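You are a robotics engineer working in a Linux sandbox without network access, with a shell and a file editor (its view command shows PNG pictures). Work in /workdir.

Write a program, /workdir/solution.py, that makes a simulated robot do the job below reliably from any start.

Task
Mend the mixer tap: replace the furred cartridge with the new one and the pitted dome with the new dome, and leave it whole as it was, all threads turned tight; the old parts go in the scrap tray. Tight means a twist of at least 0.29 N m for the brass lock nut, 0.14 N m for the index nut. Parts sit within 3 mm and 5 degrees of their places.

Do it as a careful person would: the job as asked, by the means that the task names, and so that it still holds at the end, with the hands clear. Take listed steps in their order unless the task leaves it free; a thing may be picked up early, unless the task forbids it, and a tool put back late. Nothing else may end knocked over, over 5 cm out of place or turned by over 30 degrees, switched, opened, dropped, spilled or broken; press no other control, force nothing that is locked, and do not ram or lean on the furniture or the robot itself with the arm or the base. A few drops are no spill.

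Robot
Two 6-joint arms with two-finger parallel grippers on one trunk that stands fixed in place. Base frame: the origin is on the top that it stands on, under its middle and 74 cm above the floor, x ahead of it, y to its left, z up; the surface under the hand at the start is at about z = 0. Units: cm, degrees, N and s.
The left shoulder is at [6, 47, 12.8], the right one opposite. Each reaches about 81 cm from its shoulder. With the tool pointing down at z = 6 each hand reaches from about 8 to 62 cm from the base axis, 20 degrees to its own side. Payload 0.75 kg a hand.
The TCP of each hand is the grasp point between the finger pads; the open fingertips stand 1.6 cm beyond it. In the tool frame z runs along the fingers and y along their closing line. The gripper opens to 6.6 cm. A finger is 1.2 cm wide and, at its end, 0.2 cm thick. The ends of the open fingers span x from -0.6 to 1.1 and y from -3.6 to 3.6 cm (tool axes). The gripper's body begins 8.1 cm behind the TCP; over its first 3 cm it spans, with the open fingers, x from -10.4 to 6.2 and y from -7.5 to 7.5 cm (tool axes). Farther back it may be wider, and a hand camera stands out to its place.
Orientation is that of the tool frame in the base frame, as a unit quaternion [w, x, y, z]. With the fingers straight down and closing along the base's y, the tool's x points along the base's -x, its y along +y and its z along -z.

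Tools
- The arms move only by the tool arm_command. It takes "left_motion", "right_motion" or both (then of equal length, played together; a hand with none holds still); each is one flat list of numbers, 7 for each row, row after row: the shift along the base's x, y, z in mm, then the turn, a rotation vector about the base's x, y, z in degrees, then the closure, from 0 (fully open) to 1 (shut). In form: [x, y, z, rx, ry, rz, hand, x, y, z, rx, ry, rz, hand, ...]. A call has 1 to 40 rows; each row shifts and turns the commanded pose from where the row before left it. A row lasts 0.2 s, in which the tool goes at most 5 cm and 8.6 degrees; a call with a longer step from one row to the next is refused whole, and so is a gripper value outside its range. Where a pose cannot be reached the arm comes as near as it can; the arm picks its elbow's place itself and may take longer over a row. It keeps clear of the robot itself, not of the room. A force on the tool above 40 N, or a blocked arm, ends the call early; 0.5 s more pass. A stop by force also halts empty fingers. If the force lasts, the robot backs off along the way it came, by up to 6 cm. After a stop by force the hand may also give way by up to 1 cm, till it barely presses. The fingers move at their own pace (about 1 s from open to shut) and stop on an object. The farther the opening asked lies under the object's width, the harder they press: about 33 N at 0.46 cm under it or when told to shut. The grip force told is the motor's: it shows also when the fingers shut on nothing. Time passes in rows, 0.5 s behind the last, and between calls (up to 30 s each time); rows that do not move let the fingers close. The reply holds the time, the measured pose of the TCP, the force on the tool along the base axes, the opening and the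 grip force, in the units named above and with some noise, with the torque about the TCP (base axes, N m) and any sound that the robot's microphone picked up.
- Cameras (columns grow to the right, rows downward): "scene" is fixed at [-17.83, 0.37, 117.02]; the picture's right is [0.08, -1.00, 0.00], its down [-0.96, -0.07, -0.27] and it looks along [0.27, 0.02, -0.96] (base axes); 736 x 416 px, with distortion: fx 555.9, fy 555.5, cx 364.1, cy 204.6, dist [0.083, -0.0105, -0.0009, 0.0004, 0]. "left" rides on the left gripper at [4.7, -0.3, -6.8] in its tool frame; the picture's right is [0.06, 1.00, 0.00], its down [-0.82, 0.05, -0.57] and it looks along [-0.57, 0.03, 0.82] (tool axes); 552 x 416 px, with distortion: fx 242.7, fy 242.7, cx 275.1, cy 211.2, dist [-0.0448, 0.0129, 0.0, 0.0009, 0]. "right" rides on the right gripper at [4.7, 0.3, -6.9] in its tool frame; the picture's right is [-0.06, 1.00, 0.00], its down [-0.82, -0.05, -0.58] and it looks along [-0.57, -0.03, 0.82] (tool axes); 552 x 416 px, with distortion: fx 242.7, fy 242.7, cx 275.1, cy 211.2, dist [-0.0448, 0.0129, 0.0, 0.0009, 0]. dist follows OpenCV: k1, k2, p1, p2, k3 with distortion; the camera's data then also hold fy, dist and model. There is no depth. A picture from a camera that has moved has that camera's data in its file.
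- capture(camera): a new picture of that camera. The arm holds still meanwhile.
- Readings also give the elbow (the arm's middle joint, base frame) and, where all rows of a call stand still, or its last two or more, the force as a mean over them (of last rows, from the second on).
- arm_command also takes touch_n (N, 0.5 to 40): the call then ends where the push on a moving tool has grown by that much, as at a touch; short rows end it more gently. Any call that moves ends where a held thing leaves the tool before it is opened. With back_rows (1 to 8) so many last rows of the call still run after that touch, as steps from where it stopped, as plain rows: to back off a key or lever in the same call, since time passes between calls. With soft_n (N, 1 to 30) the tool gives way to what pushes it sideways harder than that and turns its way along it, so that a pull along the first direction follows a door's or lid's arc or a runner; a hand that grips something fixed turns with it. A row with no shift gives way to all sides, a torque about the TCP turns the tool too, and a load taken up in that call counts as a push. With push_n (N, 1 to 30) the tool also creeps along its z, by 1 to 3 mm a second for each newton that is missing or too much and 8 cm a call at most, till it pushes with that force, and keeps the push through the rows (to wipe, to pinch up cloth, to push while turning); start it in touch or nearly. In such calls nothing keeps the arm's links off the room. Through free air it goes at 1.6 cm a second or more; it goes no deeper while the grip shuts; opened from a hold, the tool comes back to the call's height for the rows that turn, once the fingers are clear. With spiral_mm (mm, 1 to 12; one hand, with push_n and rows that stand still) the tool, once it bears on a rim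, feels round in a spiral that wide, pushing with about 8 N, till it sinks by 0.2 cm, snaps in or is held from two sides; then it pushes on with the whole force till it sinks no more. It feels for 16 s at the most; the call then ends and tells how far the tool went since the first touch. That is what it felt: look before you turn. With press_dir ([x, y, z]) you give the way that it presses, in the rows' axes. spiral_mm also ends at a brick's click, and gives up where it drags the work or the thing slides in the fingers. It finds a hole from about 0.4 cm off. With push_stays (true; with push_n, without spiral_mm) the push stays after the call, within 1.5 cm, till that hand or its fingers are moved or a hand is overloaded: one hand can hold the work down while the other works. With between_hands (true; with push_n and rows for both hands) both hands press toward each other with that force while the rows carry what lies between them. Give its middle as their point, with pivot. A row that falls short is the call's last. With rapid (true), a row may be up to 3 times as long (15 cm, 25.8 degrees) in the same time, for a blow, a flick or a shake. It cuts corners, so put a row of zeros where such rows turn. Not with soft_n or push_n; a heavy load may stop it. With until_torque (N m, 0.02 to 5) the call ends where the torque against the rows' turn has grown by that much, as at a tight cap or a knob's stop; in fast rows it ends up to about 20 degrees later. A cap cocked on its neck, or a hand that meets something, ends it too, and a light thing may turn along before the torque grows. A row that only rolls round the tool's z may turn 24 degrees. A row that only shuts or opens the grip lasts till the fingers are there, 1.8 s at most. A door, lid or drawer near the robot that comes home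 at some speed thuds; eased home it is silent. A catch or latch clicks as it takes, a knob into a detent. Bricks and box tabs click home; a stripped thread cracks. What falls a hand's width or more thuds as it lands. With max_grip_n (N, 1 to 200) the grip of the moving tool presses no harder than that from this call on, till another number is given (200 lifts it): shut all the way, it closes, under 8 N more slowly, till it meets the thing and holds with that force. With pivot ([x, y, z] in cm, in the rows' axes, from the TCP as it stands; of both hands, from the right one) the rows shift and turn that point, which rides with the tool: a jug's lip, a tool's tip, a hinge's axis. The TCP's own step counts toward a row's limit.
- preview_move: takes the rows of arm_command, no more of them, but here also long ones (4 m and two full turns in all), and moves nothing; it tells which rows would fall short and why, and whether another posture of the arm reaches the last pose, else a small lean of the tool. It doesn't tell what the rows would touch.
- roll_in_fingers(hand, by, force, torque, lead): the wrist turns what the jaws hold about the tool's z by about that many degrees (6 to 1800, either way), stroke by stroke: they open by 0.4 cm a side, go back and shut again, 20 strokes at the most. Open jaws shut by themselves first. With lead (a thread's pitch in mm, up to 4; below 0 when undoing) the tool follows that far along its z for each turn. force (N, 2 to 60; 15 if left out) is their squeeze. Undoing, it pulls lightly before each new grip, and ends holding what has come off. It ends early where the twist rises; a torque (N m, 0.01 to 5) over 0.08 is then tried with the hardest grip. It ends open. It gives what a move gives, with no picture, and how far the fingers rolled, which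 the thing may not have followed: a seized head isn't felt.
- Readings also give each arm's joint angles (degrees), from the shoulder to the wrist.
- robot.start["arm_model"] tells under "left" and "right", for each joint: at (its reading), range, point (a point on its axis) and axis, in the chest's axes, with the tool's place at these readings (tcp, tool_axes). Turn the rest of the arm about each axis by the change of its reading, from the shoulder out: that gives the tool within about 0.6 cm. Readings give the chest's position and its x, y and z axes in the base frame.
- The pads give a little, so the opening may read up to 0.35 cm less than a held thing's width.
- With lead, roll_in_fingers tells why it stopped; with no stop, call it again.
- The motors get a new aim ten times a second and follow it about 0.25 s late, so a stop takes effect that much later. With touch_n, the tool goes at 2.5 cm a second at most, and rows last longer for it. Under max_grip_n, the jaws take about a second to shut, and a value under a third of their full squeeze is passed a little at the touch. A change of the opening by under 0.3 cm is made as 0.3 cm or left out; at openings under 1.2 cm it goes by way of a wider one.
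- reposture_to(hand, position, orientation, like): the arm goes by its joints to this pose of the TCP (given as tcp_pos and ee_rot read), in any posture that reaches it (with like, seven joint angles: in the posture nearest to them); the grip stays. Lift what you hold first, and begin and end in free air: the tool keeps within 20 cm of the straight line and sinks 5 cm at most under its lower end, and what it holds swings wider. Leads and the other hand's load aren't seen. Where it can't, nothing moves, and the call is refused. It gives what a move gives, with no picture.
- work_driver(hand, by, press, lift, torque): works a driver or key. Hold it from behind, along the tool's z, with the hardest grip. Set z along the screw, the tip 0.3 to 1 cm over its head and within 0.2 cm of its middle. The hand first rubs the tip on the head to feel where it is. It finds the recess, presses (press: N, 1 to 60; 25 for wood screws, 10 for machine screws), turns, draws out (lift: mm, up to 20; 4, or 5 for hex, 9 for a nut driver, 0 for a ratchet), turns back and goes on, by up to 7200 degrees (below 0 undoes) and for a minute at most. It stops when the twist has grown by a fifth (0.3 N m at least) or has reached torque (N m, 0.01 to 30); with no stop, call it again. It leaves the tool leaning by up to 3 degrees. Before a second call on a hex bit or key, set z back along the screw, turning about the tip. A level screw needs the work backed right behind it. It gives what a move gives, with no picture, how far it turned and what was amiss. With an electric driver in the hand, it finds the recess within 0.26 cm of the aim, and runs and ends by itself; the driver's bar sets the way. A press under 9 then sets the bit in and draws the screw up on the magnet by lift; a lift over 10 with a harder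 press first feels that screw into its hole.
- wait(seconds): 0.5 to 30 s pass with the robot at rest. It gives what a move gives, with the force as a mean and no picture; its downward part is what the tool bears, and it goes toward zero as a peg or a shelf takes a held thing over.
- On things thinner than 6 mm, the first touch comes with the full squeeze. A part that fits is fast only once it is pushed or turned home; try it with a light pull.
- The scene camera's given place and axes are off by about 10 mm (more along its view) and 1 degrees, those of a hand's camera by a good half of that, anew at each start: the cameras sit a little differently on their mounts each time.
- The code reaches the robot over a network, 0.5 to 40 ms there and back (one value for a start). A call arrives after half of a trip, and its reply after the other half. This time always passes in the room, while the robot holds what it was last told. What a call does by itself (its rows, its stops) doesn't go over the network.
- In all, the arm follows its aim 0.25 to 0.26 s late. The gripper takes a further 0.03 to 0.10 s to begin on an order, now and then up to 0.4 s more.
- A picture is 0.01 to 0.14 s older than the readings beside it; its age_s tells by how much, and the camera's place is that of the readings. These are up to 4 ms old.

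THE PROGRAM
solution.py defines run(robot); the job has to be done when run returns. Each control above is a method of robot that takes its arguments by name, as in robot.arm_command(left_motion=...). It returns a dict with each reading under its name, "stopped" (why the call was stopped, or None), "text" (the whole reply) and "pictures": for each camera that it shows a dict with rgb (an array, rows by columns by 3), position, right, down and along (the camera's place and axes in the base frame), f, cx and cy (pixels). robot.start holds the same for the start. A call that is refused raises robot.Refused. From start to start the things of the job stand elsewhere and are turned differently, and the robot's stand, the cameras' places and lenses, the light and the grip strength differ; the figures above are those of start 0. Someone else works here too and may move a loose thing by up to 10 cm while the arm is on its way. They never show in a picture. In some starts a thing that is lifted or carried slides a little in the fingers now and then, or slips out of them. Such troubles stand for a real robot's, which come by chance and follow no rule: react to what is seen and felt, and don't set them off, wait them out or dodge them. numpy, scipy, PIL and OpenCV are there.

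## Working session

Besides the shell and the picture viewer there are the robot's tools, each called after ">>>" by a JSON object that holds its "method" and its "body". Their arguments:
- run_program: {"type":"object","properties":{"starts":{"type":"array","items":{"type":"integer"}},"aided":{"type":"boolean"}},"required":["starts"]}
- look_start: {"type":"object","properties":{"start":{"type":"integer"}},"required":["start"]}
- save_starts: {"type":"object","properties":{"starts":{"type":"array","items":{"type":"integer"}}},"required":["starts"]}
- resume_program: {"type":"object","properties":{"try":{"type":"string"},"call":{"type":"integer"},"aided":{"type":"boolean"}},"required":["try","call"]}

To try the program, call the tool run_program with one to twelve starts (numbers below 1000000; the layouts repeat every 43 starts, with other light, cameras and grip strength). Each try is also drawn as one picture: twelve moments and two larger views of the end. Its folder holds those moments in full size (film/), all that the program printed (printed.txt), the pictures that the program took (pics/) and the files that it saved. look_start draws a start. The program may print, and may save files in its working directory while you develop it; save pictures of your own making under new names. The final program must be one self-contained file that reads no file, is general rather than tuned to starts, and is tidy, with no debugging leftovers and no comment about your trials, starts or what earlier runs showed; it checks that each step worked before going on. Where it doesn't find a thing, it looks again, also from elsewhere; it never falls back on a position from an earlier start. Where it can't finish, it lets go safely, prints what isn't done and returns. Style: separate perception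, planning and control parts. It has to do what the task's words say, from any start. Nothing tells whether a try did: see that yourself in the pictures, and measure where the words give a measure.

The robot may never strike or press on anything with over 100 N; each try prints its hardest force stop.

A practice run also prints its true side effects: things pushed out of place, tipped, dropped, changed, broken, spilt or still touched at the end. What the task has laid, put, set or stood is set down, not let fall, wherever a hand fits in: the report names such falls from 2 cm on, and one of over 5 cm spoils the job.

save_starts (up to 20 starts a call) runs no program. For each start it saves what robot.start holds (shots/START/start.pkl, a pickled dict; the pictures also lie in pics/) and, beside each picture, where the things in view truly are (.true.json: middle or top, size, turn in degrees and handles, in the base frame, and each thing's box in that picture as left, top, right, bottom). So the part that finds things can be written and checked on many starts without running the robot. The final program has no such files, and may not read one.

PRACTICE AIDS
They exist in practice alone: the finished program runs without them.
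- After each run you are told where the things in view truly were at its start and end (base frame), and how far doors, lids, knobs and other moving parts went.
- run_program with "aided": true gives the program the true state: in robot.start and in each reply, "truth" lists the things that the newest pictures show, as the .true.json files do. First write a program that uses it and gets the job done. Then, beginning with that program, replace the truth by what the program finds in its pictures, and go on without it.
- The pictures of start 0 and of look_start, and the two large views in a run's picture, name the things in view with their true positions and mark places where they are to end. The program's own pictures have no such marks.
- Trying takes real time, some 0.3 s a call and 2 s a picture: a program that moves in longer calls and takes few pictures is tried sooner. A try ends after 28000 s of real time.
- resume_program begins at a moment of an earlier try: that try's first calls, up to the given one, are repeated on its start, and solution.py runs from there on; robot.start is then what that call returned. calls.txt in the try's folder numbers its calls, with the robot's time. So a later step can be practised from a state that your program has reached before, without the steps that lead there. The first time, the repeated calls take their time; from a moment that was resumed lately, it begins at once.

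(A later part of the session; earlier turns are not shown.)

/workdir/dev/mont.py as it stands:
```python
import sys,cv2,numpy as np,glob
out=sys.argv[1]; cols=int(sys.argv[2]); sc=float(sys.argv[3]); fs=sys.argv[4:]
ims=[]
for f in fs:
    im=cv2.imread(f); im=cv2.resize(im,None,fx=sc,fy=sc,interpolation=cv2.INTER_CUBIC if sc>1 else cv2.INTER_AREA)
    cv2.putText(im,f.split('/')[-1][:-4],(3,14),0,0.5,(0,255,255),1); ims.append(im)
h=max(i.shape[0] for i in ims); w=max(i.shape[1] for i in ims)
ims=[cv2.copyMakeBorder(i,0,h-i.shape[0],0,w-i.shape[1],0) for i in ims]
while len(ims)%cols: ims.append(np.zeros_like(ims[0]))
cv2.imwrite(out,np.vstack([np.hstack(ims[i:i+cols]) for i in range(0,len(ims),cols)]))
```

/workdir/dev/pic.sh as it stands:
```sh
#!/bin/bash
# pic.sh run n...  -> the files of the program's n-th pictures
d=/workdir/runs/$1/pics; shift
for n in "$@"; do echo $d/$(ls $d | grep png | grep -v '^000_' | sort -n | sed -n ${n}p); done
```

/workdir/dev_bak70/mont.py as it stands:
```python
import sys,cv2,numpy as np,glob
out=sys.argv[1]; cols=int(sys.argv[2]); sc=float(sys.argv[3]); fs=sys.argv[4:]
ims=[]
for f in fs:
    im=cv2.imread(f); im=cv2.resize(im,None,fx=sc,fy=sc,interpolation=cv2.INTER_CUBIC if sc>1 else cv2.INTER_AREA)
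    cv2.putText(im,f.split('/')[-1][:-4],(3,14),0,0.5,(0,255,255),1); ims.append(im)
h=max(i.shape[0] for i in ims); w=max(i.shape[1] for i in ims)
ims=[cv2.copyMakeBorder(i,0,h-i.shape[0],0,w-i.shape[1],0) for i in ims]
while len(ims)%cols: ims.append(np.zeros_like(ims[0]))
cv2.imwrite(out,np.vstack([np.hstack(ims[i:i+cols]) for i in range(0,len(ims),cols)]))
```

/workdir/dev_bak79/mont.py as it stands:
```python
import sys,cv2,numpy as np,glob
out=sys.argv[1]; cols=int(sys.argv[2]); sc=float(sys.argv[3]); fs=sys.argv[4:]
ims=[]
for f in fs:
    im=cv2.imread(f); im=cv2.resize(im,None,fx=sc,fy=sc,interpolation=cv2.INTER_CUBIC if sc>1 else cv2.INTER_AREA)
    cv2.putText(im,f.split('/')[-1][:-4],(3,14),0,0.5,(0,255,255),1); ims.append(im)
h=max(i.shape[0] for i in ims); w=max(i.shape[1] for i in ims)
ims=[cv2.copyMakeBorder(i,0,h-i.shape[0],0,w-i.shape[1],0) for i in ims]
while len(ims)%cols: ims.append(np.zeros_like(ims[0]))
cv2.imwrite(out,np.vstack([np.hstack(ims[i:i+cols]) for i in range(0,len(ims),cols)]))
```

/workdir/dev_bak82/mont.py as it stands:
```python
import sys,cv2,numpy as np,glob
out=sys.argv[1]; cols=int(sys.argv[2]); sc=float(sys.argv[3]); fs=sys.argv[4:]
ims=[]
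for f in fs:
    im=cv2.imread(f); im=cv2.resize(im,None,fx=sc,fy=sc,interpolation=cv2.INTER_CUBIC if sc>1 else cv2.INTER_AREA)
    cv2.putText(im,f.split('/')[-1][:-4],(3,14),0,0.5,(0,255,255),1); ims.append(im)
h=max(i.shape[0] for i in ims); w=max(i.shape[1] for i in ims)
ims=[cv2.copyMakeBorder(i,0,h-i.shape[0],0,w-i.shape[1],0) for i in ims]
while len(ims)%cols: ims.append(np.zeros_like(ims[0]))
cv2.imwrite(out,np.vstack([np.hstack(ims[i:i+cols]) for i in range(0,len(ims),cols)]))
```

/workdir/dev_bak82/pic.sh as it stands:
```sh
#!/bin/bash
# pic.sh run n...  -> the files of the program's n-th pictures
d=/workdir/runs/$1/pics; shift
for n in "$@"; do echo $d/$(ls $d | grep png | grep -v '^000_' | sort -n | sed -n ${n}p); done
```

>>> {"method": "run_program", "body": {"starts": [400,401,403,404,405,406,407,408,409,410,412,413], "aided": true}}

```text
start 400: the program ran to its end; ended at 3318 s after 2265 calls; force stops 0; side effects: none; picture: runs/083_start400/film.png
truly, at the start (base frame, cm): new cartridge middle [32.0, 10.9, 5.0], turned 52.0 degrees; new dome middle [18.8, -0.1, 2.2], turned -117.0 degrees; tap lever middle [32.3, -2.0, 19.0], turned -150.0 degrees; index nut middle [34.0, -5.0, 20.5], turned -150.0 degrees; pitted dome middle [34.0, -5.0, 15.1], turned -150.0 degrees; mixer scrap top [40.9, -22.5, 0.4], turned -82.0 degrees; tap leaflet middle [52.3, 33.4, 13.3], turned -110.0 degrees; scrap tray middle [40.9, -22.5, 1.3], turned -82.0 degrees; large float middle [15.0, -29.0, 1.3], turned -79.0 degrees
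truly, at the end (base frame, cm): new cartridge middle [34.0, -5.0, 15.6], turned 22.0 degrees; new dome middle [33.9, -5.1, 15.1], turned 132.0 degrees; tap lever middle [32.4, -2.0, 19.0], turned -152.0 degrees; index nut middle [34.0, -5.0, 20.5], turned -58.0 degrees; furred cartridge middle [37.4, -19.7, 5.4], turned 164.0 degrees; pitted dome middle [43.3, -24.3, 2.6], turned -43.0 degrees; mixer scrap top [40.9, -22.5, 0.4], turned -82.0 degrees; tap leaflet middle [52.3, 33.4, 13.3], turned -110.0 degrees; large float middle [15.0, -29.0, 1.3], turned -79.0 degrees; small float middle [7.0, -65.0, 1.1], turned -7.0 degrees
The part left the fingers; trying again.
The part left the fingers; trying again.
A pose is out of reach; trying again.
The lock nut is tightened to about 0.60 N m.
The part left the fingers; trying again.
The lever doesn't sit right in the fingers; trying again.
The index nut is tightened to about 0.24 N m.
The tap is mended.

start 401: the program ran to its end; ended at 2399 s after 1743 calls; force stops 0; side effects: none; picture: runs/083_start401/film.png
truly, at the start (base frame, cm): new cartridge middle [14.6, -12.4, 5.0], turned -102.0 degrees; new dome middle [12.6, 8.3, 2.2], turned -101.0 degrees; tap lever middle [22.3, 3.0, 19.0], turned -150.0 degrees; index nut middle [24.0, 0.0, 20.5], turned -150.0 degrees; pitted dome middle [24.0, 0.0, 15.1], turned -150.0 degrees; mixer scrap top [30.5, -32.7, 0.4], turned -111.0 degrees; scrap tray middle [30.5, -32.7, 1.3], turned -111.0 degrees; tap leaflet middle [48.5, 27.0, 13.3], turned -89.0 degrees; large float middle [5.0, -24.0, 1.3], turned -79.0 degrees
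truly, at the end (base frame, cm): new dome middle [24.1, 0.0, 15.1], turned -70.0 degrees; tap lever middle [22.3, 2.9, 19.0], turned -150.0 degrees; index nut middle [24.0, 0.0, 20.5], turned -67.0 degrees; furred cartridge middle [28.4, -28.9, 5.4], turned 165.0 degrees; pitted dome middle [31.9, -35.7, 2.6], turned -27.0 degrees; mixer scrap top [30.5, -32.7, 0.4], turned -111.0 degrees; tap leaflet middle [48.5, 27.0, 13.3], turned -89.0 degrees; scrap tray middle [30.5, -32.7, 1.3], turned -111.0 degrees; easing oil cap middle [66.0, -58.0, 15.2], turned -103.0 degrees
The part left the fingers; trying again.
The part left the fingers; trying again.
The part left the fingers; trying again.
The lock nut is tightened to about 0.56 N m.
The index nut is tightened to about 0.25 N m.
The tap is mended.

start 403: the program ran to its end; ended at 3199 s after 2303 calls; force stops 0; side effects: none; picture: runs/083_start403/film.png
truly, at the start (base frame, cm): new cartridge middle [27.7, -23.3, 5.0], turned -171.0 degrees; new dome middle [28.1, -14.5, 2.2], turned 27.0 degrees; tap lever middle [17.3, -2.0, 19.0], turned -150.0 degrees; index nut middle [19.0, -5.0, 20.5], turned -150.0 degrees; pitted dome middle [19.0, -5.0, 15.1], turned -150.0 degrees; mixer scrap top [23.7, -36.3, 0.4], turned -78.0 degrees; scrap tray middle [23.7, -36.3, 1.3], turned -78.0 degrees; tap leaflet middle [39.9, 13.6, 13.3], turned -76.0 degrees; tap grease lid middle [59.0, -50.0, 4.2], turned -86.0 degrees
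truly, at the end (base frame, cm): new cartridge middle [19.0, -5.0, 15.6], turned -141.0 degrees; new dome middle [19.1, -5.0, 15.1], turned 161.0 degrees; brass lock nut middle [19.0, -5.0, 14.7], turned 108.0 degrees; tap lever middle [17.2, -2.1, 19.0], turned -149.0 degrees; index nut middle [19.0, -5.0, 20.5], turned -17.0 degrees; furred cartridge middle [25.9, -32.7, 5.4], turned -16.0 degrees; pitted dome middle [21.9, -38.9, 2.6], turned -165.0 degrees; mixer scrap top [23.7, -36.3, 0.4], turned -78.0 degrees; scrap tray middle [23.7, -36.3, 1.3], turned -78.0 degrees; easing oil cap middle [61.0, -63.0, 15.2], turned -103.0 degrees; tap grease lid middle [59.0, -50.0, 4.2], turned -86.0 degrees; tap grease tub middle [59.0, -50.0, 2.4], turned -86.0 degrees; easing oil can middle [61.0, -63.0, 8.0], turned -103.0 degrees
The part left the fingers; trying again.
The part left the fingers; trying again.
Something is in the way of the fingers at the lock nut; trying again.
Something is in the way of the fingers at the lock nut; trying again.
Something is in the way of the fingers at the lock nut; trying again.
The part left the fingers; trying again.
The lock nut is tightened to about 0.53 N m.
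The part left the fingers; trying again.
The index nut is tightened to about 0.24 N m.
The tap is mended.

start 404: the program ran to its end; ended at 1373 s after 1187 calls; force stops 0; side effects: none; picture: runs/083_start404/film.png
truly, at the start (base frame, cm): new cartridge middle [9.0, -14.7, 5.0], turned 160.0 degrees; new dome middle [39.2, 4.0, 2.2], turned -30.0 degrees; tap lever middle [22.3, 3.0, 19.0], turned -150.0 degrees; index nut middle [24.0, 0.0, 20.5], turned -150.0 degrees; pitted dome middle [24.0, 0.0, 15.1], turned -150.0 degrees; mixer scrap top [22.6, -31.4, 0.4], turned -107.0 degrees; scrap tray middle [22.6, -31.4, 1.3], turned -107.0 degrees; tap leaflet middle [54.7, 31.4, 13.3], turned -92.0 degrees; large float middle [5.0, -24.0, 1.3], turned -79.0 degrees
truly, at the end (base frame, cm): new dome middle [24.0, 0.0, 15.1], turned -1.0 degrees; tap lever middle [22.4, 3.0, 19.0], turned -152.0 degrees; index nut middle [24.0, 0.0, 20.5], turned -68.0 degrees; furred cartridge middle [20.0, -27.6, 5.4], turned -149.0 degrees; pitted dome middle [23.8, -33.9, 2.6], turned 167.0 degrees; mixer scrap top [21.9, -31.7, 0.4], turned -107.0 degrees; tap leaflet middle [54.7, 31.4, 13.3], turned -92.0 degrees; scrap tray middle [21.9, -31.7, 1.3], turned -107.0 degrees; easing oil cap middle [66.0, -58.0, 15.2], turned -103.0 degrees
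The lock nut is tightened to about 0.61 N m.
The part left the fingers; trying again.
The index nut is tightened to about 0.35 N m.
The tap is mended.

start 405: the program ran to its end; ended at 1118 s after 616 calls; force stops 0; side effects: none; picture: runs/083_start405/film.png
truly, at the start (base frame, cm): new cartridge middle [9.7, -7.3, 5.0], turned 177.0 degrees; new dome middle [18.0, -16.5, 2.2], turned 10.0 degrees; tap lever middle [22.3, -2.0, 19.0], turned -150.0 degrees; index nut middle [24.0, -5.0, 20.5], turned -150.0 degrees; pitted dome middle [24.0, -5.0, 15.1], turned -150.0 degrees; mixer scrap top [33.9, -30.9, 0.4], turned -67.0 degrees; scrap tray middle [33.9, -30.9, 1.3], turned -67.0 degrees; tap leaflet middle [54.0, 27.4, 13.3], turned -106.0 degrees; large float middle [5.0, -29.0, 1.3], turned -79.0 degrees
truly, at the end (base frame, cm): new cartridge middle [9.7, -7.3, 5.0], turned 177.0 degrees; new dome middle [18.0, -16.5, 2.2], turned 10.0 degrees; tap lever middle [33.0, -28.9, 2.1], turned 103.0 degrees; index nut middle [5.9, -18.0, 0.8], turned 95.0 degrees; furred cartridge middle [24.0, -5.0, 15.6], turned -150.0 degrees; pitted dome middle [24.0, -5.0, 15.1], turned -150.0 degrees; mixer scrap top [34.0, -30.8, 0.4], turned -68.0 degrees; scrap tray middle [34.0, -30.8, 1.3], turned -68.0 degrees; tap leaflet middle [54.0, 27.4, 13.3], turned -106.0 degrees; easing oil cap middle [66.0, -63.0, 15.2], turned -103.0 degrees
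The part left the fingers; trying again.
The part left the fingers; trying again.
The fingers can't get at the lever; trying again.
The fingers can't get at the lever; trying again.
The fingers can't get at the lever; trying again.
The fingers can't get at the lever; trying again.
The fingers can't get at the lever; trying again.
Stopped: the fingers can't get at the lever. Not done: taking off the lever, scrapping the pitted dome, taking off the lock nut, scrapping the furred cartridge, fitting the new cartridge, tightening the lock nut, fitting the new dome, fitting the lever, tightening the index nut, checking the scrap tray.

start 406: the program ran to its end; ended at 3946 s after 2408 calls; force stops 0; side effects: none; picture: runs/083_start406/film.png
truly, at the start (base frame, cm): new cartridge middle [9.6, -11.4, 5.0], turned 46.0 degrees; new dome middle [14.4, -0.7, 2.2], turned 162.0 degrees; tap lever middle [22.3, 3.0, 19.0], turned -150.0 degrees; index nut middle [24.0, 0.0, 20.5], turned -150.0 degrees; pitted dome middle [24.0, 0.0, 15.1], turned -150.0 degrees; mixer scrap top [20.6, -29.3, 0.4], turned 29.0 degrees; tap leaflet middle [42.1, 39.7, 13.3], turned -76.0 degrees; scrap tray middle [20.6, -29.3, 1.3], turned 29.0 degrees; large float middle [5.0, -24.0, 1.3], turned -79.0 degrees
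truly, at the end (base frame, cm): new cartridge middle [24.0, 0.0, 15.6], turned 17.0 degrees; new dome middle [24.0, 0.1, 15.1], turned -168.0 degrees; tap lever middle [56.7, 7.0, 1.2], turned -2.0 degrees; index nut middle [33.7, -16.6, 0.8], turned -96.0 degrees; furred cartridge middle [42.5, -22.9, 5.0], turned -138.0 degrees; pitted dome middle [10.9, -13.3, 2.2], turned -144.0 degrees; mixer scrap top [20.8, -29.3, 0.4], turned 28.0 degrees; tap leaflet middle [42.1, 39.7, 13.3], turned -76.0 degrees; scrap tray middle [20.8, -29.3, 1.3], turned 28.0 degrees; easing oil cap middle [66.0, -58.0, 15.2], turned -103.0 degrees
The part left the fingers; trying again.
The part left the fingers; trying again.
The lock nut is tightened to about 0.59 N m.
The part left the fingers; trying again.
Something is in the way of the fingers at the lever; trying again.
Something is in the way of the fingers at the lever; trying again.
Something is in the way of the fingers at the lever; trying again.
Something is in the way of the fingers at the lever; trying again.
The part left the fingers; trying again.
Something is in the way of the fingers at the lever; trying again.
Stopped: something is in the way of the fingers at the lever. Not done: fitting the lever, tightening the index nut, checking the scrap tray.

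start 407: the program ran to its end; ended at 2183 s after 1655 calls; force stops 0; side effects: none; picture: runs/083_start407/film.png
truly, at the start (base frame, cm): new cartridge middle [20.1, -18.5, 5.0], turned 63.0 degrees; new dome middle [18.0, 5.0, 2.2], turned 131.0 degrees; tap lever middle [27.3, -2.0, 19.0], turned -150.0 degrees; index nut middle [29.0, -5.0, 20.5], turned -150.0 degrees; pitted dome middle [29.0, -5.0, 15.1], turned -150.0 degrees; mixer scrap top [37.1, -32.2, 0.4], turned -85.0 degrees; scrap tray middle [37.1, -32.2, 1.3], turned -85.0 degrees; large float middle [10.0, -29.0, 1.3], turned -79.0 degrees
truly, at the end (base frame, cm): new dome middle [29.1, -4.9, 15.1], turned 18.0 degrees; tap lever middle [27.3, -2.0, 19.0], turned -150.0 degrees; index nut middle [29.0, -5.0, 20.5], turned -86.0 degrees; furred cartridge middle [33.7, -29.4, 5.4], turned -102.0 degrees; pitted dome middle [39.2, -34.3, 2.6], turned 30.0 degrees; mixer scrap top [37.1, -32.2, 0.4], turned -85.0 degrees; scrap tray middle [37.1, -32.2, 1.3], turned -85.0 degrees; large float middle [10.0, -29.0, 1.3], turned -79.0 degrees
The part left the fingers; trying again.
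The part left the fingers; trying again.
The part left the fingers; trying again.
The lock nut is tightened to about 0.61 N m.
The part left the fingers; trying again.
The index nut is tightened to about 0.25 N m.
The tap is mended.

start 408: the program ran to its end; ended at 3746 s after 2645 calls; force stops 0; side effects: mixer lever was dropped, not set down; mixer worn was dropped, not set down; mixer nut was dropped, not set down; picture: runs/083_start408/film.png
truly, at the start (base frame, cm): new cartridge middle [12.1, -9.5, 5.0], turned 47.0 degrees; new dome middle [40.0, -20.4, 2.2], turned 126.0 degrees; tap lever middle [22.3, -2.0, 19.0], turned -150.0 degrees; index nut middle [24.0, -5.0, 20.5], turned -150.0 degrees; pitted dome middle [24.0, -5.0, 15.1], turned -150.0 degrees; mixer scrap top [25.2, -36.2, 0.4], turned -107.0 degrees; scrap tray middle [25.2, -36.2, 1.3], turned -107.0 degrees; tap leaflet middle [52.3, 24.0, 13.3], turned -84.0 degrees; large float middle [5.0, -29.0, 1.3], turned -79.0 degrees
truly, at the end (base frame, cm): new dome middle [24.0, -5.1, 15.1], turned 141.0 degrees; tap lever middle [22.2, -2.1, 19.0], turned -149.0 degrees; index nut middle [24.0, -5.0, 20.5], turned -85.0 degrees; furred cartridge middle [22.0, -33.4, 5.4], turned 108.0 degrees; pitted dome middle [24.8, -40.3, 2.6], turned -111.0 degrees; mixer scrap top [23.6, -37.5, 0.4], turned -113.0 degrees; scrap tray middle [23.6, -37.5, 1.3], turned -113.0 degrees; tap leaflet middle [52.3, 24.0, 13.3], turned -84.0 degrees; easing oil cap middle [66.0, -63.0, 15.2], turned -103.0 degrees
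The part left the fingers; trying again.
The lock nut is tightened to about 0.54 N m.
The lever is not where it was; trying again.
The part left the fingers; trying again.
The lever is not to be seen; trying again.
Something is in the way of the fingers at the lever; trying again.
The lever doesn't sit right in the fingers; trying again.
The index nut is tightened to about 0.25 N m.
The part left the fingers; trying again.
The tap is mended.

start 409: the program ran to its end; ended at 1014 s after 623 calls; force stops 0; side effects: none; picture: runs/083_start409/film.png
truly, at the start (base frame, cm): new cartridge middle [32.4, -8.4, 5.0], turned -62.0 degrees; new dome middle [13.4, -5.6, 2.2], turned -158.0 degrees; tap lever middle [22.3, 3.0, 19.0], turned -150.0 degrees; index nut middle [24.0, 0.0, 20.5], turned -150.0 degrees; pitted dome middle [24.0, 0.0, 15.1], turned -150.0 degrees; mixer scrap top [18.9, -21.9, 0.4], turned -103.0 degrees; scrap tray middle [18.9, -21.9, 1.3], turned -103.0 degrees; tap leaflet middle [46.0, 27.5, 13.3], turned -83.0 degrees; large float middle [5.0, -24.0, 1.3], turned -79.0 degrees
truly, at the end (base frame, cm): new cartridge middle [36.2, -17.9, 5.0], turned -15.0 degrees; new dome middle [13.4, -5.6, 2.2], turned -158.0 degrees; tap lever middle [22.3, 3.0, 19.0], turned -150.0 degrees; index nut middle [30.4, -5.7, 0.8], turned -26.0 degrees; pitted dome middle [24.0, 0.0, 15.1], turned -150.0 degrees; mixer scrap top [18.9, -21.9, 0.4], turned -103.0 degrees; tap leaflet middle [46.0, 27.5, 13.3], turned -83.0 degrees; easing oil cap middle [66.0, -58.0, 15.2], turned -103.0 degrees
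The part left the fingers; trying again.
The index nut has fallen over and can't be stood up; trying again.
The index nut has fallen over and can't be stood up; trying again.
The index nut has fallen over and can't be stood up; trying again.
The index nut has fallen over and can't be stood up; trying again.
The index nut has fallen over and can't be stood up; trying again.
Stopped: the index nut has fallen over and can't be stood up. Not done: taking off the index nut, taking off the lever, scrapping the pitted dome, taking off the lock nut, scrapping the furred cartridge, fitting the new cartridge, tightening the lock nut, fitting the new dome, fitting the lever, tightening the index nut, checking the scrap tray.

start 410: the program ran to its end; ended at 1923 s after 1093 calls; force stops 6, the hardest at 42 N; side effects: flush float big tipped; flush float big was pushed out of place; mixer pitted was dropped, not set down; picture: runs/083_start410/film.png
truly, at the start (base frame, cm): new cartridge middle [29.8, -6.6, 5.0], turned -49.0 degrees; new dome middle [13.4, 13.9, 2.2], turned 172.0 degrees; tap lever middle [17.3, 3.0, 19.0], turned -150.0 degrees; index nut middle [19.0, 0.0, 20.5], turned -150.0 degrees; pitted dome middle [19.0, 0.0, 15.1], turned -150.0 degrees; mixer scrap top [26.6, -19.9, 0.4], turned -115.0 degrees; tap leaflet middle [43.9, 36.0, 13.3], turned -109.0 degrees; scrap tray middle [26.6, -19.9, 1.3], turned -115.0 degrees
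truly, at the end (base frame, cm): 
The part left the fingers; trying again.
The arm was stopped on its way; trying again.
The arm was stopped on its way; trying again.
The arm was stopped on its way; trying again.
The arm was stopped on its way; trying again.
The arm was stopped on its way; trying again.
Stopped: the arm was stopped on its way. Not done: scrapping the pitted dome, taking off the lock nut, scrapping the furred cartridge, fitting the new cartridge, tightening the lock nut, fitting the new dome, fitting the lever, tightening the index nut, checking the scrap tray.

start 412: the program ran to its end; ended at 1753 s after 1393 calls; force stops 0; side effects: none; picture: runs/083_start412/film.png
truly, at the start (base frame, cm): new cartridge middle [11.3, -9.9, 5.0], turned -4.0 degrees; new dome middle [32.3, -18.5, 2.2], turned -163.0 degrees; tap lever middle [27.3, -2.0, 19.0], turned -150.0 degrees; index nut middle [29.0, -5.0, 20.5], turned -150.0 degrees; pitted dome middle [29.0, -5.0, 15.1], turned -150.0 degrees; mixer scrap top [28.7, -33.1, 0.4], turned -5.0 degrees; scrap tray middle [28.7, -33.1, 1.3], turned -5.0 degrees; large float middle [10.0, -29.0, 1.3], turned -79.0 degrees; tap leaflet middle [55.8, 25.7, 13.3], turned -91.0 degrees
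truly, at the end (base frame, cm): new dome middle [29.1, -5.0, 15.1], turned -22.0 degrees; tap lever middle [27.3, -2.0, 19.0], turned -151.0 degrees; index nut middle [29.0, -5.0, 20.5], turned -74.0 degrees; furred cartridge middle [31.5, -29.8, 5.4], turned -165.0 degrees; pitted dome middle [26.1, -34.7, 2.6], turned 105.0 degrees; mixer scrap top [28.2, -32.7, 0.4], turned 1.0 degrees; scrap tray middle [28.2, -32.7, 1.3], turned 1.0 degrees; tap leaflet middle [55.8, 25.7, 13.3], turned -91.0 degrees; large float middle [10.0, -29.0, 1.3], turned -79.0 degrees
The part left the fingers; trying again.
The part left the fingers; trying again.
The lock nut is tightened to about 0.59 N m.
The part left the fingers; trying again.
The index nut is tightened to about 0.34 N m.
The tap is mended.

start 413: the program ran to its end; ended at 3403 s after 2262 calls; force stops 0; side effects: none; picture: runs/083_start413/film.png
truly, at the start (base frame, cm): new cartridge middle [9.0, 2.2, 5.0], turned -59.0 degrees; new dome middle [46.5, -3.9, 2.2], turned -150.0 degrees; tap lever middle [22.3, -2.0, 19.0], turned -150.0 degrees; index nut middle [24.0, -5.0, 20.5], turned -150.0 degrees; pitted dome middle [24.0, -5.0, 15.1], turned -150.0 degrees; mixer scrap top [21.0, -27.2, 0.4], turned -101.0 degrees; tap leaflet middle [40.4, 35.0, 13.3], turned -111.0 degrees; scrap tray middle [21.0, -27.2, 1.3], turned -101.0 degrees; large float middle [5.0, -29.0, 1.3], turned -79.0 degrees
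truly, at the end (base frame, cm): new cartridge middle [24.0, -5.0, 15.6], turned -11.0 degrees; new dome middle [24.0, -5.1, 15.1], turned -134.0 degrees; tap lever middle [36.0, -22.2, 1.2], turned 164.0 degrees; index nut middle [9.0, -12.9, 0.8], turned -49.0 degrees; furred cartridge middle [18.6, -23.6, 5.4], turned 48.0 degrees; pitted dome middle [22.8, -29.8, 2.6], turned 180.0 degrees; mixer scrap top [21.0, -27.2, 0.4], turned -101.0 degrees; tap leaflet middle [40.4, 35.0, 13.3], turned -111.0 degrees; scrap tray middle [21.0, -27.2, 1.3], turned -101.0 degrees; easing oil cap middle [66.0, -63.0, 15.2], turned -103.0 degrees
The part left the fingers; trying again.
The part left the fingers; trying again.
The part left the fingers; trying again.
The lock nut is not where it was; trying again.
The part left the fingers; trying again.
A pose is out of reach; trying again.
The lock nut is tightened to about 0.50 N m.
The part left the fingers; trying again.
A pose is out of reach; trying again.
A pose is out of reach; trying again.
A pose is out of reach; trying again.
A pose is out of reach; trying again.
A pose is out of reach; trying again.
Stopped: a pose is out of reach. Not done: fitting the lever, tightening the index nut, checking the scrap tray.
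```

```bash
cd /workdir/runs/083_start413 && grep -n "SLIP\|TROUBLE" log.txt | cut -c1-200; L=$(grep -n "SLIP lever" log.txt | tail -1 | cut -d: -f1); tail -n 150 log.txt | head -90 | cut -c1-230
```

```text
35: 181    !! TROUBLE in set_down the part left the fingers p [  8.86 -13.03   5.72] w 0.0
76: 286    !! TROUBLE in set_down the part left the fingers p [ 37.07 -18.98   8.43] w 0.0
175: 652    SLIP lock nut [ 34.64 -29.3   22.27] from tap [ 10.66 -24.26]
178: 656    !! TROUBLE in set_down the part left the fingers p [ 34.6  -29.29  25.06] w 0.0
212: 743    !! TROUBLE in grip the lock nut is not where it was p [ 35.97 -30.26   6.05] w 6.38
250: 861    SLIP furred cartridge [ 15.57 -16.16  18.47] from tap [ -8.41 -11.12]
253: 865    !! TROUBLE in locate_tray the part left the fingers p [ 15.48 -16.45  24.16] w 0.0
313:1115       !! TROUBLE in set_down a pose is out of reach p [ 47.59 -31.2    5.29] w 4.54
492:1859    !! TROUBLE in lower_onto_tap the part left the fingers p [ 37.06 -18.1   15.97] w 0.0
530:1981      !! TROUBLE in turn_over a pose is out of reach p [ 37.08 -18.33   2.16] w 4.34
550:2041      !! TROUBLE in turn_over a pose is out of reach p [ 37.08 -18.4    2.12] w 4.35
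570:2094      !! TROUBLE in turn_over a pose is out of reach p [ 37.04 -18.37   2.36] w 4.35
590:2151      !! TROUBLE in turn_over a pose is out of reach p [ 36.97 -18.36   2.23] w 4.35
610:2202      !! TROUBLE in turn_over a pose is out of reach p [ 36.9  -18.38   2.46] w 4.35
630:2252      !! TROUBLE in turn_over a pose is out of reach p [ 36.96 -18.28   2.29] w 4.35
1853    slide [ 37.08 -18.09   2.1 ]/y22/t0 4.00 -> -0.08 p [ 37.16 -18.11   2.02] F [-0.8 -2.1  2.6]
1855    close 30.00 -> 4.31
1855   lever_way_out None
1858   inspect -> True lever hold [0.01 0.   1.97] pitch 0.3 s0.49 TRUE [ 37.15 -18.12   3.8 ] tilt 0 err [-0.05  0.1  -0.06]
1858  > mount lever
1858   plan_put [23.98 -5.04 17.3 ] 120.05 -> [23.98 -5.04 17.3 ]/120
1858   > lower_onto_tap .
1859    TEXT arm_command ['heard: thud', 'stopped in row 7 (right hand): the held thing left the tool; the commanded pose is now the measured one']
1859    !! TROUBLE in lower_onto_tap the part left the fingers p [ 37.06 -18.1   15.97] w 0.0
1859  > free_hand
1864  > locate_neighbours lever
1868      find 266 pitted dome [[ 22.97 -29.75   0.22]/-0 s0.86, [ 23.77 -32.76   0.37]/-0 s0.01]
1871      find 267 furred cartridge [[ 18.64 -23.62   0.38]/-0 s0.58, [ 30.08 -13.93   0.42]/0 s0.07, [28.97 -9.74  0.41]/-0 s0.01]
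1871  > pick lever
1871   > stand_up lever
1871    > locate lever
1871     > seek_fallen lever [ 37.05 -18.09   0.  ]/0
1880      areas [18.9] largest 48
1880      find_covered [268, 269, 270] [(31.9, -13.8)]
1894      find_fallen [271, 272, 273] [ 31.88 -13.8    0.  ] [ 31.84 -14.67   2.49]/y-97/t5 s0.49 all ['0.26', '0.49', '0.19', '0.21'] mid [ 31.82 -14.57   1.3 ] [([32.1, -11.0, 1.8], 168)] 9s OK
1894    > tip_up lever [ 31.84 -14.67   2.49]/y-97/t5
1894     fallen_grasp 10 [ 32.1  -15.09   2.35]/y-62/t20
1894     > grip lever [ 31.84 -14.67   2.49]/y-97/t5 [ 32.1  -15.09   2.35]/y-62/t20
1905      slide [ 32.1  -15.09   2.35]/y-62/t20 4.00 -> -0.01 p [ 32.18 -15.02   2.34] F [1.3 0.8 2.8]
1909      close 30.00 -> 4.45
1909     lever_way_out None
1912     inspect -> True lever hold [ 0.58 -0.07  0.03] pitch 169.5 s0.70 TRUE [32.24 -7.76  2.9 ] tilt 169 err [-0.56 -6.99  3.59]
1912     > park
1912      plan_put [ 37. -19.   0.] 2.09 -> None
1912      plan_put [ 37. -19.   0.] -37.91 -> [ 37.09 -18.97   2.4 ]/y75/t5
1917      spot_is_bare 275 True
1917      > set_down [ 37.09 -18.97   2.4 ]/y75/t5
1921       inspect -> True lever hold [ 0.56  0.02 -0.01] pitch 171.4 s0.64 TRUE [ 35.17 -25.85   2.3 ] tilt 170 err [1.76 6.83 3.69]
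1934       slide [ 36.94 -18.44   1.3 ]/y-252/t9 3.00 -> 0.88 p [ 36.9  -18.4    2.19] F [-6.6 -5.2  7. ]
1937    > locate lever
1937     > seek_fallen lever [ 37.05 -18.92   2.4 ]/y75/t5
1948      areas [20.0] largest 48
1948      find_covered [277, 278, 279] [(36.5, -20.8)]
1963      find_fallen [280, 281, 282] [ 36.48 -20.8    0.  ] [ 37.04 -18.84   2.44]/y77/t5 s0.58 all ['0.29', '0.58', '0.16', '0.19'] mid [ 36.99 -18.93   1.24] [([36.1, -22.3, 1.2], 175)] 9s OK
1963    > tip_up lever [ 37.04 -18.84   2.44]/y77/t5
1963     fallen_grasp 1 [ 37.14 -18.32   2.28]/y-103/t50
1963     fallen_grasp 1 [ 37.19 -18.1    2.05]/y77/t40
1963     > turn_over [ 37.04 -18.84   2.44]/y77/t5 [ 37.14 -18.32   2.28]/y-103/t50 [ 37.19 -18.1    2.05]/y77/t40
1963      > grip lever [ 37.04 -18.84   2.44]/y77/t5 [ 37.14 -18.32   2.28]/y-103/t50
1978       slide [ 37.14 -18.32   2.28]/y-103/t50 4.00 -> 0.05 p [ 37.19 -18.37   2.32] F [-1.2 -0.6  3.1]
1981       close 30.00 -> 4.34
1981      !! TROUBLE in turn_over a pose is out of reach p [ 37.08 -18.33   2.16] w 4.34
1981  > free_hand
1982   slide [ 37.08 -18.33   0.16]/y-103/t50 3.00 -> 2.00 p [ 37.08 -18.33   2.16] F [2.  4.6 8.2]
1986  > locate_neighbours lever
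1989      find 283 pitted dome [[ 22.96 -29.8    0.24]/0 s0.86, [ 24.68 -33.35   0.39]/-0 s0.01]
1992      find 284 furred cartridge [[ 18.61 -23.62   0.39]/-0 s0.56, [ 30.37 -14.77   0.39]/0 s0.00]
1992  > pick lever
1992   > stand_up lever
1992    > locate lever
1992     > seek_fallen lever [ 37.04 -18.84   2.44]/y77/t5
2001      areas [19.8] largest 48
2001      find_covered [285, 286, 287] [(36.4, -20.7)]
2016      find_fallen [288, 289, 290] [ 36.44 -20.73   0.  ] [ 36.97 -18.83   2.43]/y76/t5 s0.58 all ['0.29', '0.58', '0.16', '0.21'] mid [ 36.94 -18.93   1.24] [([36.0, -22.3, 1.2], 175)] 9s OK
2016    > tip_up lever [ 36.97 -18.83   2.43]/y76/t5
2016     fallen_grasp 1 [ 37.09 -18.32   2.27]/y-104/t50
2016     fallen_grasp 1 [ 37.14 -18.1    2.04]/y76/t40
2016     > turn_over [ 36.97 -18.83   2.43]/y76/t5 [ 37.09 -18.32   2.27]/y-104/t50 [ 37.14 -18.1    2.04]/y76/t40
2016      > grip lever [ 36.97 -18.83   2.43]/y76/t5 [ 37.09 -18.32   2.27]/y-104/t50
2034       slide [ 37.09 -18.32   2.27]/y-104/t50 4.00 -> 0.01 p [ 37.21 -18.23   2.28] F [-0.3 -1.2  3. ]
2041       close 30.00 -> 4.35
2041      !! TROUBLE in turn_over a pose is out of reach p [ 37.08 -18.4    2.12] w 4.35
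2041  > free_hand
2042   slide [ 37.08 -18.4    0.12]/y-103/t50 3.00 -> 1.99 p [ 37.07 -18.4    2.11] F [2.5 4.5 8. ]
2046  > locate_neighbours lever
2049      find 291 pitted dome [[ 22.96 -29.76   0.21]/-0 s0.86, [ 24.28 -33.52   0.41]/-0 s0.01]
2052      find 292 furred cartridge [[ 18.64 -23.64   0.39]/-0 s0.59, [ 30.14 -13.75   0.4 ]/0 s0.01]
2052  > pick lever
2052   > stand_up lever
2052    > locate lever
2052     > seek_fallen lever [ 36.97 -18.83   2.43]/y76/t5
2061      areas [19.7] largest 48
2061      find_covered [293, 294, 295] [(36.4, -20.7)]
2076      find_fallen [296, 297, 298] [ 36.42 -20.74   0.  ] [ 36.93 -18.84   2.42]/y76/t5 s0.58 all ['0.30', '0.58', '0.17', '0.20'] mid [ 36.93 -18.95   1.23] [([36.0, -22.3, 1.2], 175)] 9s OK
2076    > tip_up lever [ 36.93 -18.84   2.42]/y76/t5
2076     fallen_grasp 1 [ 37.08 -18.34   2.26]/y-104/t50
2076     fallen_grasp 1 [ 37.13 -18.12   2.03]/y76/t40
2076     > turn_over [ 36.93 -18.84   2.42]/y76/t5 [ 37.08 -18.34   2.26]/y-104/t50 [ 37.13 -18.12   2.03]/y76/t40
2076      > grip lever [ 36.93 -18.84   2.42]/y76/t5 [ 37.08 -18.34   2.26]/y-104/t50
2088       slide [ 37.08 -18.34   2.26]/y-104/t50 4.00 -> -0.01 p [ 37.16 -18.16   2.25] F [ 3.3  3.2 -0.3]
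2094       close 30.00 -> 4.35
2094      !! TROUBLE in turn_over a pose is out of reach p [ 37.04 -18.37   2.36] w 4.35
2094  > free_hand
2095   slide [ 37.04 -18.37   0.36]/y-104/t50 3.00 -> 2.00 p [ 37.04 -18.37   2.36] F [-6.1 -9.   6.9]
2099  > locate_neighbours lever
```

```bash
cd /workdir/runs/083_start410 && L=$(grep -n "SLIP" log.txt | head -1 | cut -d: -f1); tail -n +$L log.txt | grep -v "  find \|areas" | head -50 | cut -c1-260
```

```text
 296    SLIP pitted dome [ 23.51 -28.31  22.66] from tap [  4.61 -29.13]
 297    TEXT arm_command ['heard: thud']
 299    close 30 -> 0.00
 300    !! TROUBLE in locate_tray the part left the fingers p [ 23.49 -28.28  25.46] w 0.0
 300  > free_hand
 302  > locate_neighbours pitted dome
 306  > locate_tray
 313  > locate pitted dome
 313   > seek_fallen pitted dome [ 23.55 -28.25   0.  ]/0
 323    find_covered [37, 38, 39] [(15.7, -31.5)]
 332    find_covered [40, 41, 42] [(56.2, -41.8)]
 347    find_fallen [43, 44, 45] [ 56.17 -41.78   0.  ] [ 59.46 -43.36   4.25]/y-180/t0 s0.22 all ['0.00', '0.05', '0.22'] mid [ 59.46 -43.36   2.05] [] 2s NO
 358    find_covered [46, 47, 48] [(16.3, -28.5), (5.2, -3.1)]
 372    find_fallen [49, 50, 51] [ 16.32 -28.54   0.  ] [ 16.03 -31.66   4.31]/y-180/t0 s0.61 all ['0.44', '0.28', '0.61'] mid [ 16.03 -31.66   2.11] [] 2s OK
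 372  > pick pitted dome
 372   > stand_up pitted dome
 372    > locate pitted dome
 372     > seek_fallen pitted dome [ 16.03 -31.66   4.31]/y-180/t0
 382      find_covered [52, 53, 54] [(10.7, -46.1), (16.0, -31.5), (3.2, -25.7), (-0.9, -23.9)]
 395      find_fallen [55, 56, 57] [  3.22 -25.66   0.  ] [  0.35 -23.58   4.36]/y-180/t0 s0.27 all ['0.00', '0.09', '0.27'] mid [  0.35 -23.58   2.16] [] 2s OK
 411      find_covered [59, 60, 61] [(14.5, -30.1), (4.0, -4.4), (32.4, -4.6)]
 426      find_fallen [62, 63, 64] [ 4.02 -4.35  0.  ] [ 1.07 -1.17  4.41]/y-180/t0 s0.13 all ['0.00', '0.02', '0.13'] mid [ 1.07 -1.17  2.21] [] 2s NO
 442      find_fallen [65, 66, 67] [32.4  -4.55  0.  ] [31.23 -5.59  4.42]/y-180/t0 s0.13 all ['0.00', '0.07', '0.13'] mid [31.23 -5.59  2.22] [] 2s NO
 446      find_covered [68] []
 457      find_covered [69, 70] [(9.3, -55.0), (11.3, -45.5), (9.0, -42.0)]
 466      find_covered [71, 72, 73] []
 475      find_covered [74, 75, 76] [(19.9, 5.5), (17.7, 7.9)]
 489      find_fallen [77, 78, 79] [19.94  5.5   4.3 ] [20.57  6.28  8.53]/y-180/t0 s0.11 all ['0.00', '0.10', '0.11'] mid [20.57  6.28  6.33] [] 2s NO
 505      find_fallen [80, 81, 82] [17.67  7.9   4.3 ] [15.9   9.39  7.1 ]/side31 s0.19 all ['0.00', '0.19', '0.16'] mid [17.78 10.53  7.1 ] [] 2s NO
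 516      find_covered [83, 84, 85] [(22.7, 0.4)]
 530      find_fallen [86, 87, 88] [22.74  0.4   4.3 ] [19.36  0.62  8.6 ]/y-180/t0 s0.26 all ['0.00', '0.07', '0.26'] mid [19.36  0.62  6.4 ] [] 2s OK
 530      > seek_standing pitted dome [ 16.03 -31.66   4.31]/y-180/t0
 534     USE left
 541     fit_fingers . 6.61 -> 1.00
 541     > calibrate [18.91  0.82  0.  ]/1 0.30 lock nut 13.00
 555      fit_tap [., ., .] lock nut 13.00 -> None [1, 1, 1, 1] q 2 [-0.57  0.48 -1.13 -0.12 -2.81 -1.35 -0.61  0.06 -0.65 -0.08  0.48 -0.09] [19.06 -2.45  0.95]
 555      fit_tap [., ., .] lock nut 13.00 -> None [3, 3, 3, 2] q 10 [-0.35  0.32 -0.64  0.8   0.82 -0.6  -0.6   0.06 -0.63 -0.24  0.47 -0.1 ] [19.03  0.2   0.02]
 555      fit_tap [., ., .] lock nut 13.00 -> None [3, 3, 3, 2] q 11 [-0.29  0.24 -0.5   0.75  0.71 -0.39 -0.59  0.06 -0.63 -0.25  0.46 -0.1 ] [19.03  0.2  -0.11]
 575      fit_tap [., ., .] lock nut 13.00 1.50 9 -> None [3, 3, 3, 2, 4, 2, 3, 4, 3, 3] q 29 [-0.27  0.28 -0.56  0.72  0.58 -0.26 -0.6   0.07 -0.63 -0.22  0.46 -0.09] [19.03  0.06 -0.16]
 575      fit_tap [., ., .] lock nut 13.00 0.80 3 -> None [3, 3, 3, 2, 4, 2, 3, 4, 3, 3] q 29 [-0.27  0.29 -0.57  0.72  0.58 -0.29 -0.6   0.07 -0.63 -0.22  0.46 -0.09] [19.03  0.06 -0.14]
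 575     swing 1.09 -> None
 575     > seek_fallen pitted dome [ 16.03 -31.66   4.31]/y-180/t0
 589      find_covered [101, 102, 103] [(5.8, -35.5), (15.8, -31.8), (0.4, -25.6), (-0.1, -23.8), (2.7, -23.2)]
 599      find_fallen [104, 105] [ 15.78 -31.83   0.  ] [ 15.83 -31.54   4.33]/y-180/t0 s0.73 all ['0.54', '0.47', '0.73'] mid [ 15.83 -31.54   2.13] [] 1s OK
 599    > tip_up pitted dome [ 15.83 -31.54   4.33]/y-180/t0
 599     fallen_grasp 2 None
 599     fallen_grasp 10 None
 599     end_grasp None
 599    !! TROUBLE in stand_up the pitted dome has fallen over and can't be stood up p [ 14.57 -22.13  10.26] w 6.61
 599  > pick pitted dome
```

```bash
cd /workdir/runs/083_start410 && L=$(grep -n "SLIP" log.txt | head -1 | cut -d: -f1); tail -n +$L log.txt | grep -v "  find \|areas" | sed -n 51,110p | cut -c1-260; cd /workdir; python3 dev/mont.py /tmp/m1.png 3 1.0 $(dev/pic.sh 083_start410 37 38 49 55 56 57)
```

```text
 599   USE right
 602   > stand_up pitted dome
 602    > locate pitted dome
 602     > seek_fallen pitted dome [ 15.83 -31.54   4.33]/y-180/t0
 612      find_covered [106, 107, 108] [(9.4, -46.3), (9.0, -42.0), (15.9, -31.5), (2.8, -24.5), (-0.3, -23.3), (1.3, -24.4), (-0.8, -21.3)]
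 625      find_fallen [109, 110, 111] [  2.8 -24.5   0. ] [  0.11 -23.59   4.58]/y-180/t0 s0.24 all ['0.00', '0.08', '0.24'] mid [  0.11 -23.59   2.38] [] 2s OK
 625    > tip_up pitted dome [  0.11 -23.59   4.58]/y-180/t0
 625     fallen_grasp 2 [ -0.31 -22.87   3.18]/y-240/t40
 625     > grip pitted dome [  0.11 -23.59   4.58]/y-180/t0 [ -0.31 -22.87   3.18]/y-240/t40
 639      slide [ -0.31 -22.87   3.18]/y-240/t40 4.00 -> -0.02 p [ -0.32 -22.83   3.16] F [0.1 0.5 1.7]
 640      close 30.00 -> 5.18
 643     inspect -> True pitted dome hold [1.13 0.01 1.48] pitch 134.2 s0.50
 643     > park
 643      plan_put [ 38. -32.   0.] None -> [ 35.87 -32.57   2.78]/side15
 648      spot_is_bare 113 True
 648      > set_down [ 35.87 -32.57   2.78]/side15
 652       inspect -> True pitted dome hold [0.78 0.   1.82] pitch 136.9 s0.59
 663       slide [ 35.11 -32.78   3.6 ]/y15/t47 3.00 -> 1.01 p [ 35.08 -32.68   4.6 ] F [-3.6 -2.5 10.4]
 666    > locate pitted dome
 666     > seek_fallen pitted dome [ 35.84 -32.46   2.78]/side15
 677      find_covered [115, 116, 117] [(36.9, -31.7)]
 691      find_fallen [118, 119, 120] [ 36.95 -31.65   0.  ] [ 35.98 -32.33   4.44]/y-180/t0 s0.17 all ['0.00', '0.16', '0.17'] mid [ 35.98 -32.33   2.24] [] 2s NO
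 702      find_covered [121, 122, 123] [(60.8, -44.1), (69.7, -31.3), (37.8, -32.9)]
 717      find_fallen [124, 125, 126] [ 37.83 -32.9    0.  ] [ 35.78 -32.23   2.96]/side18 s0.17 all ['0.00', '0.17', '0.16'] mid [ 37.87 -31.54   2.96] [] 2s NO
 734      find_fallen [127, 128, 129] [ 60.81 -44.12   0.  ] [ 60.56 -43.84   4.25]/y-180/t0 s0.24 all ['0.00', '0.07', '0.24'] mid [ 60.56 -43.84   2.05] [] 2s OK
 734    > tip_up pitted dome [ 60.56 -43.84   4.25]/y-180/t0
 734     fallen_grasp 2 [ 60.78 -44.64   2.86]/y-75/t40
 734     > grip pitted dome [ 60.56 -43.84   4.25]/y-180/t0 [ 60.78 -44.64   2.86]/y-75/t40
 738      TEXT arm_command ['stopped in row 13 (right hand): the force on the tool passed its limit at 42 N (the readings are from after the stop); the commanded pose is now the measured one']
 738      !! TROUBLE in grip the arm was stopped on its way p [ 61.56 -45.8   16.19] w 6.38
 738  > free_hand
 743  > locate_neighbours pitted dome
 743  > locate_tray
 750  > locate pitted dome
 750   > seek_fallen pitted dome [ 60.56 -43.84   4.25]/y-180/t0
 760    find_covered [132, 133, 134] [(63.0, -58.5), (69.9, -54.1), (70.0, -38.2), (60.1, -43.9)]
 777    find_fallen [135, 136, 137] [ 60.05 -43.94   0.  ] [ 60.43 -43.     4.54]/y-180/t0 s0.25 all ['0.00', '0.07', '0.25'] mid [ 60.43 -43.     2.34] [] 2s OK
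 777  > pick pitted dome
 777   > stand_up pitted dome
 777    > locate pitted dome
 777     > seek_fallen pitted dome [ 60.43 -43.     4.54]/y-180/t0
 789      find_covered [138, 139, 140] [(63.0, -58.1), (69.9, -43.7), (60.1, -43.8)]
 803      find_fallen [141, 142, 143] [ 60.09 -43.75   0.  ] [ 60.53 -43.86   4.43]/y-180/t0 s0.25 all ['0.00', '0.04', '0.25'] mid [ 60.53 -43.86   2.23] [] 2s OK
 803    > tip_up pitted dome [ 60.53 -43.86   4.43]/y-180/t0
 803     fallen_grasp 2 [ 60.75 -44.67   3.04]/y-75/t40
 803     > grip pitted dome [ 60.53 -43.86   4.43]/y-180/t0 [ 60.75 -44.67   3.04]/y-75/t40
 808      TEXT arm_command ['stopped in row 12 (right hand): the force on the tool passed its limit at 42 N (the readings are from after the stop); the commanded pose is now the measured one']
 808      !! TROUBLE in grip the arm was stopped on its way p [ 61.52 -46.23  16.13] w 6.38
 808  > free_hand
 813  > locate_neighbours pitted dome
 813  > locate_tray
 819  > locate pitted dome
 819   > seek_fallen pitted dome [ 60.53 -43.86   4.43]/y-180/t0
 830    find_covered [146, 147, 148] [(63.3, -58.6), (70.0, -45.5), (60.1, -43.8)]
 845    find_fallen [149, 150, 151] [ 60.11 -43.78   0.  ] [ 60.47 -43.98   4.6 ]/y-180/t0 s0.27 all ['0.00', '0.07', '0.27'] mid [ 60.47 -43.98   2.4 ] [] 2s OK
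 845  > pick pitted dome
 845   > stand_up pitted dome
 845    > locate pitted dome
 845     > seek_fallen pitted dome [ 60.47 -43.98   4.6 ]/y-180/t0
 857      find_covered [152, 153, 154] [(63.4, -58.7), (70.0, -45.7), (60.2, -43.8)]
```

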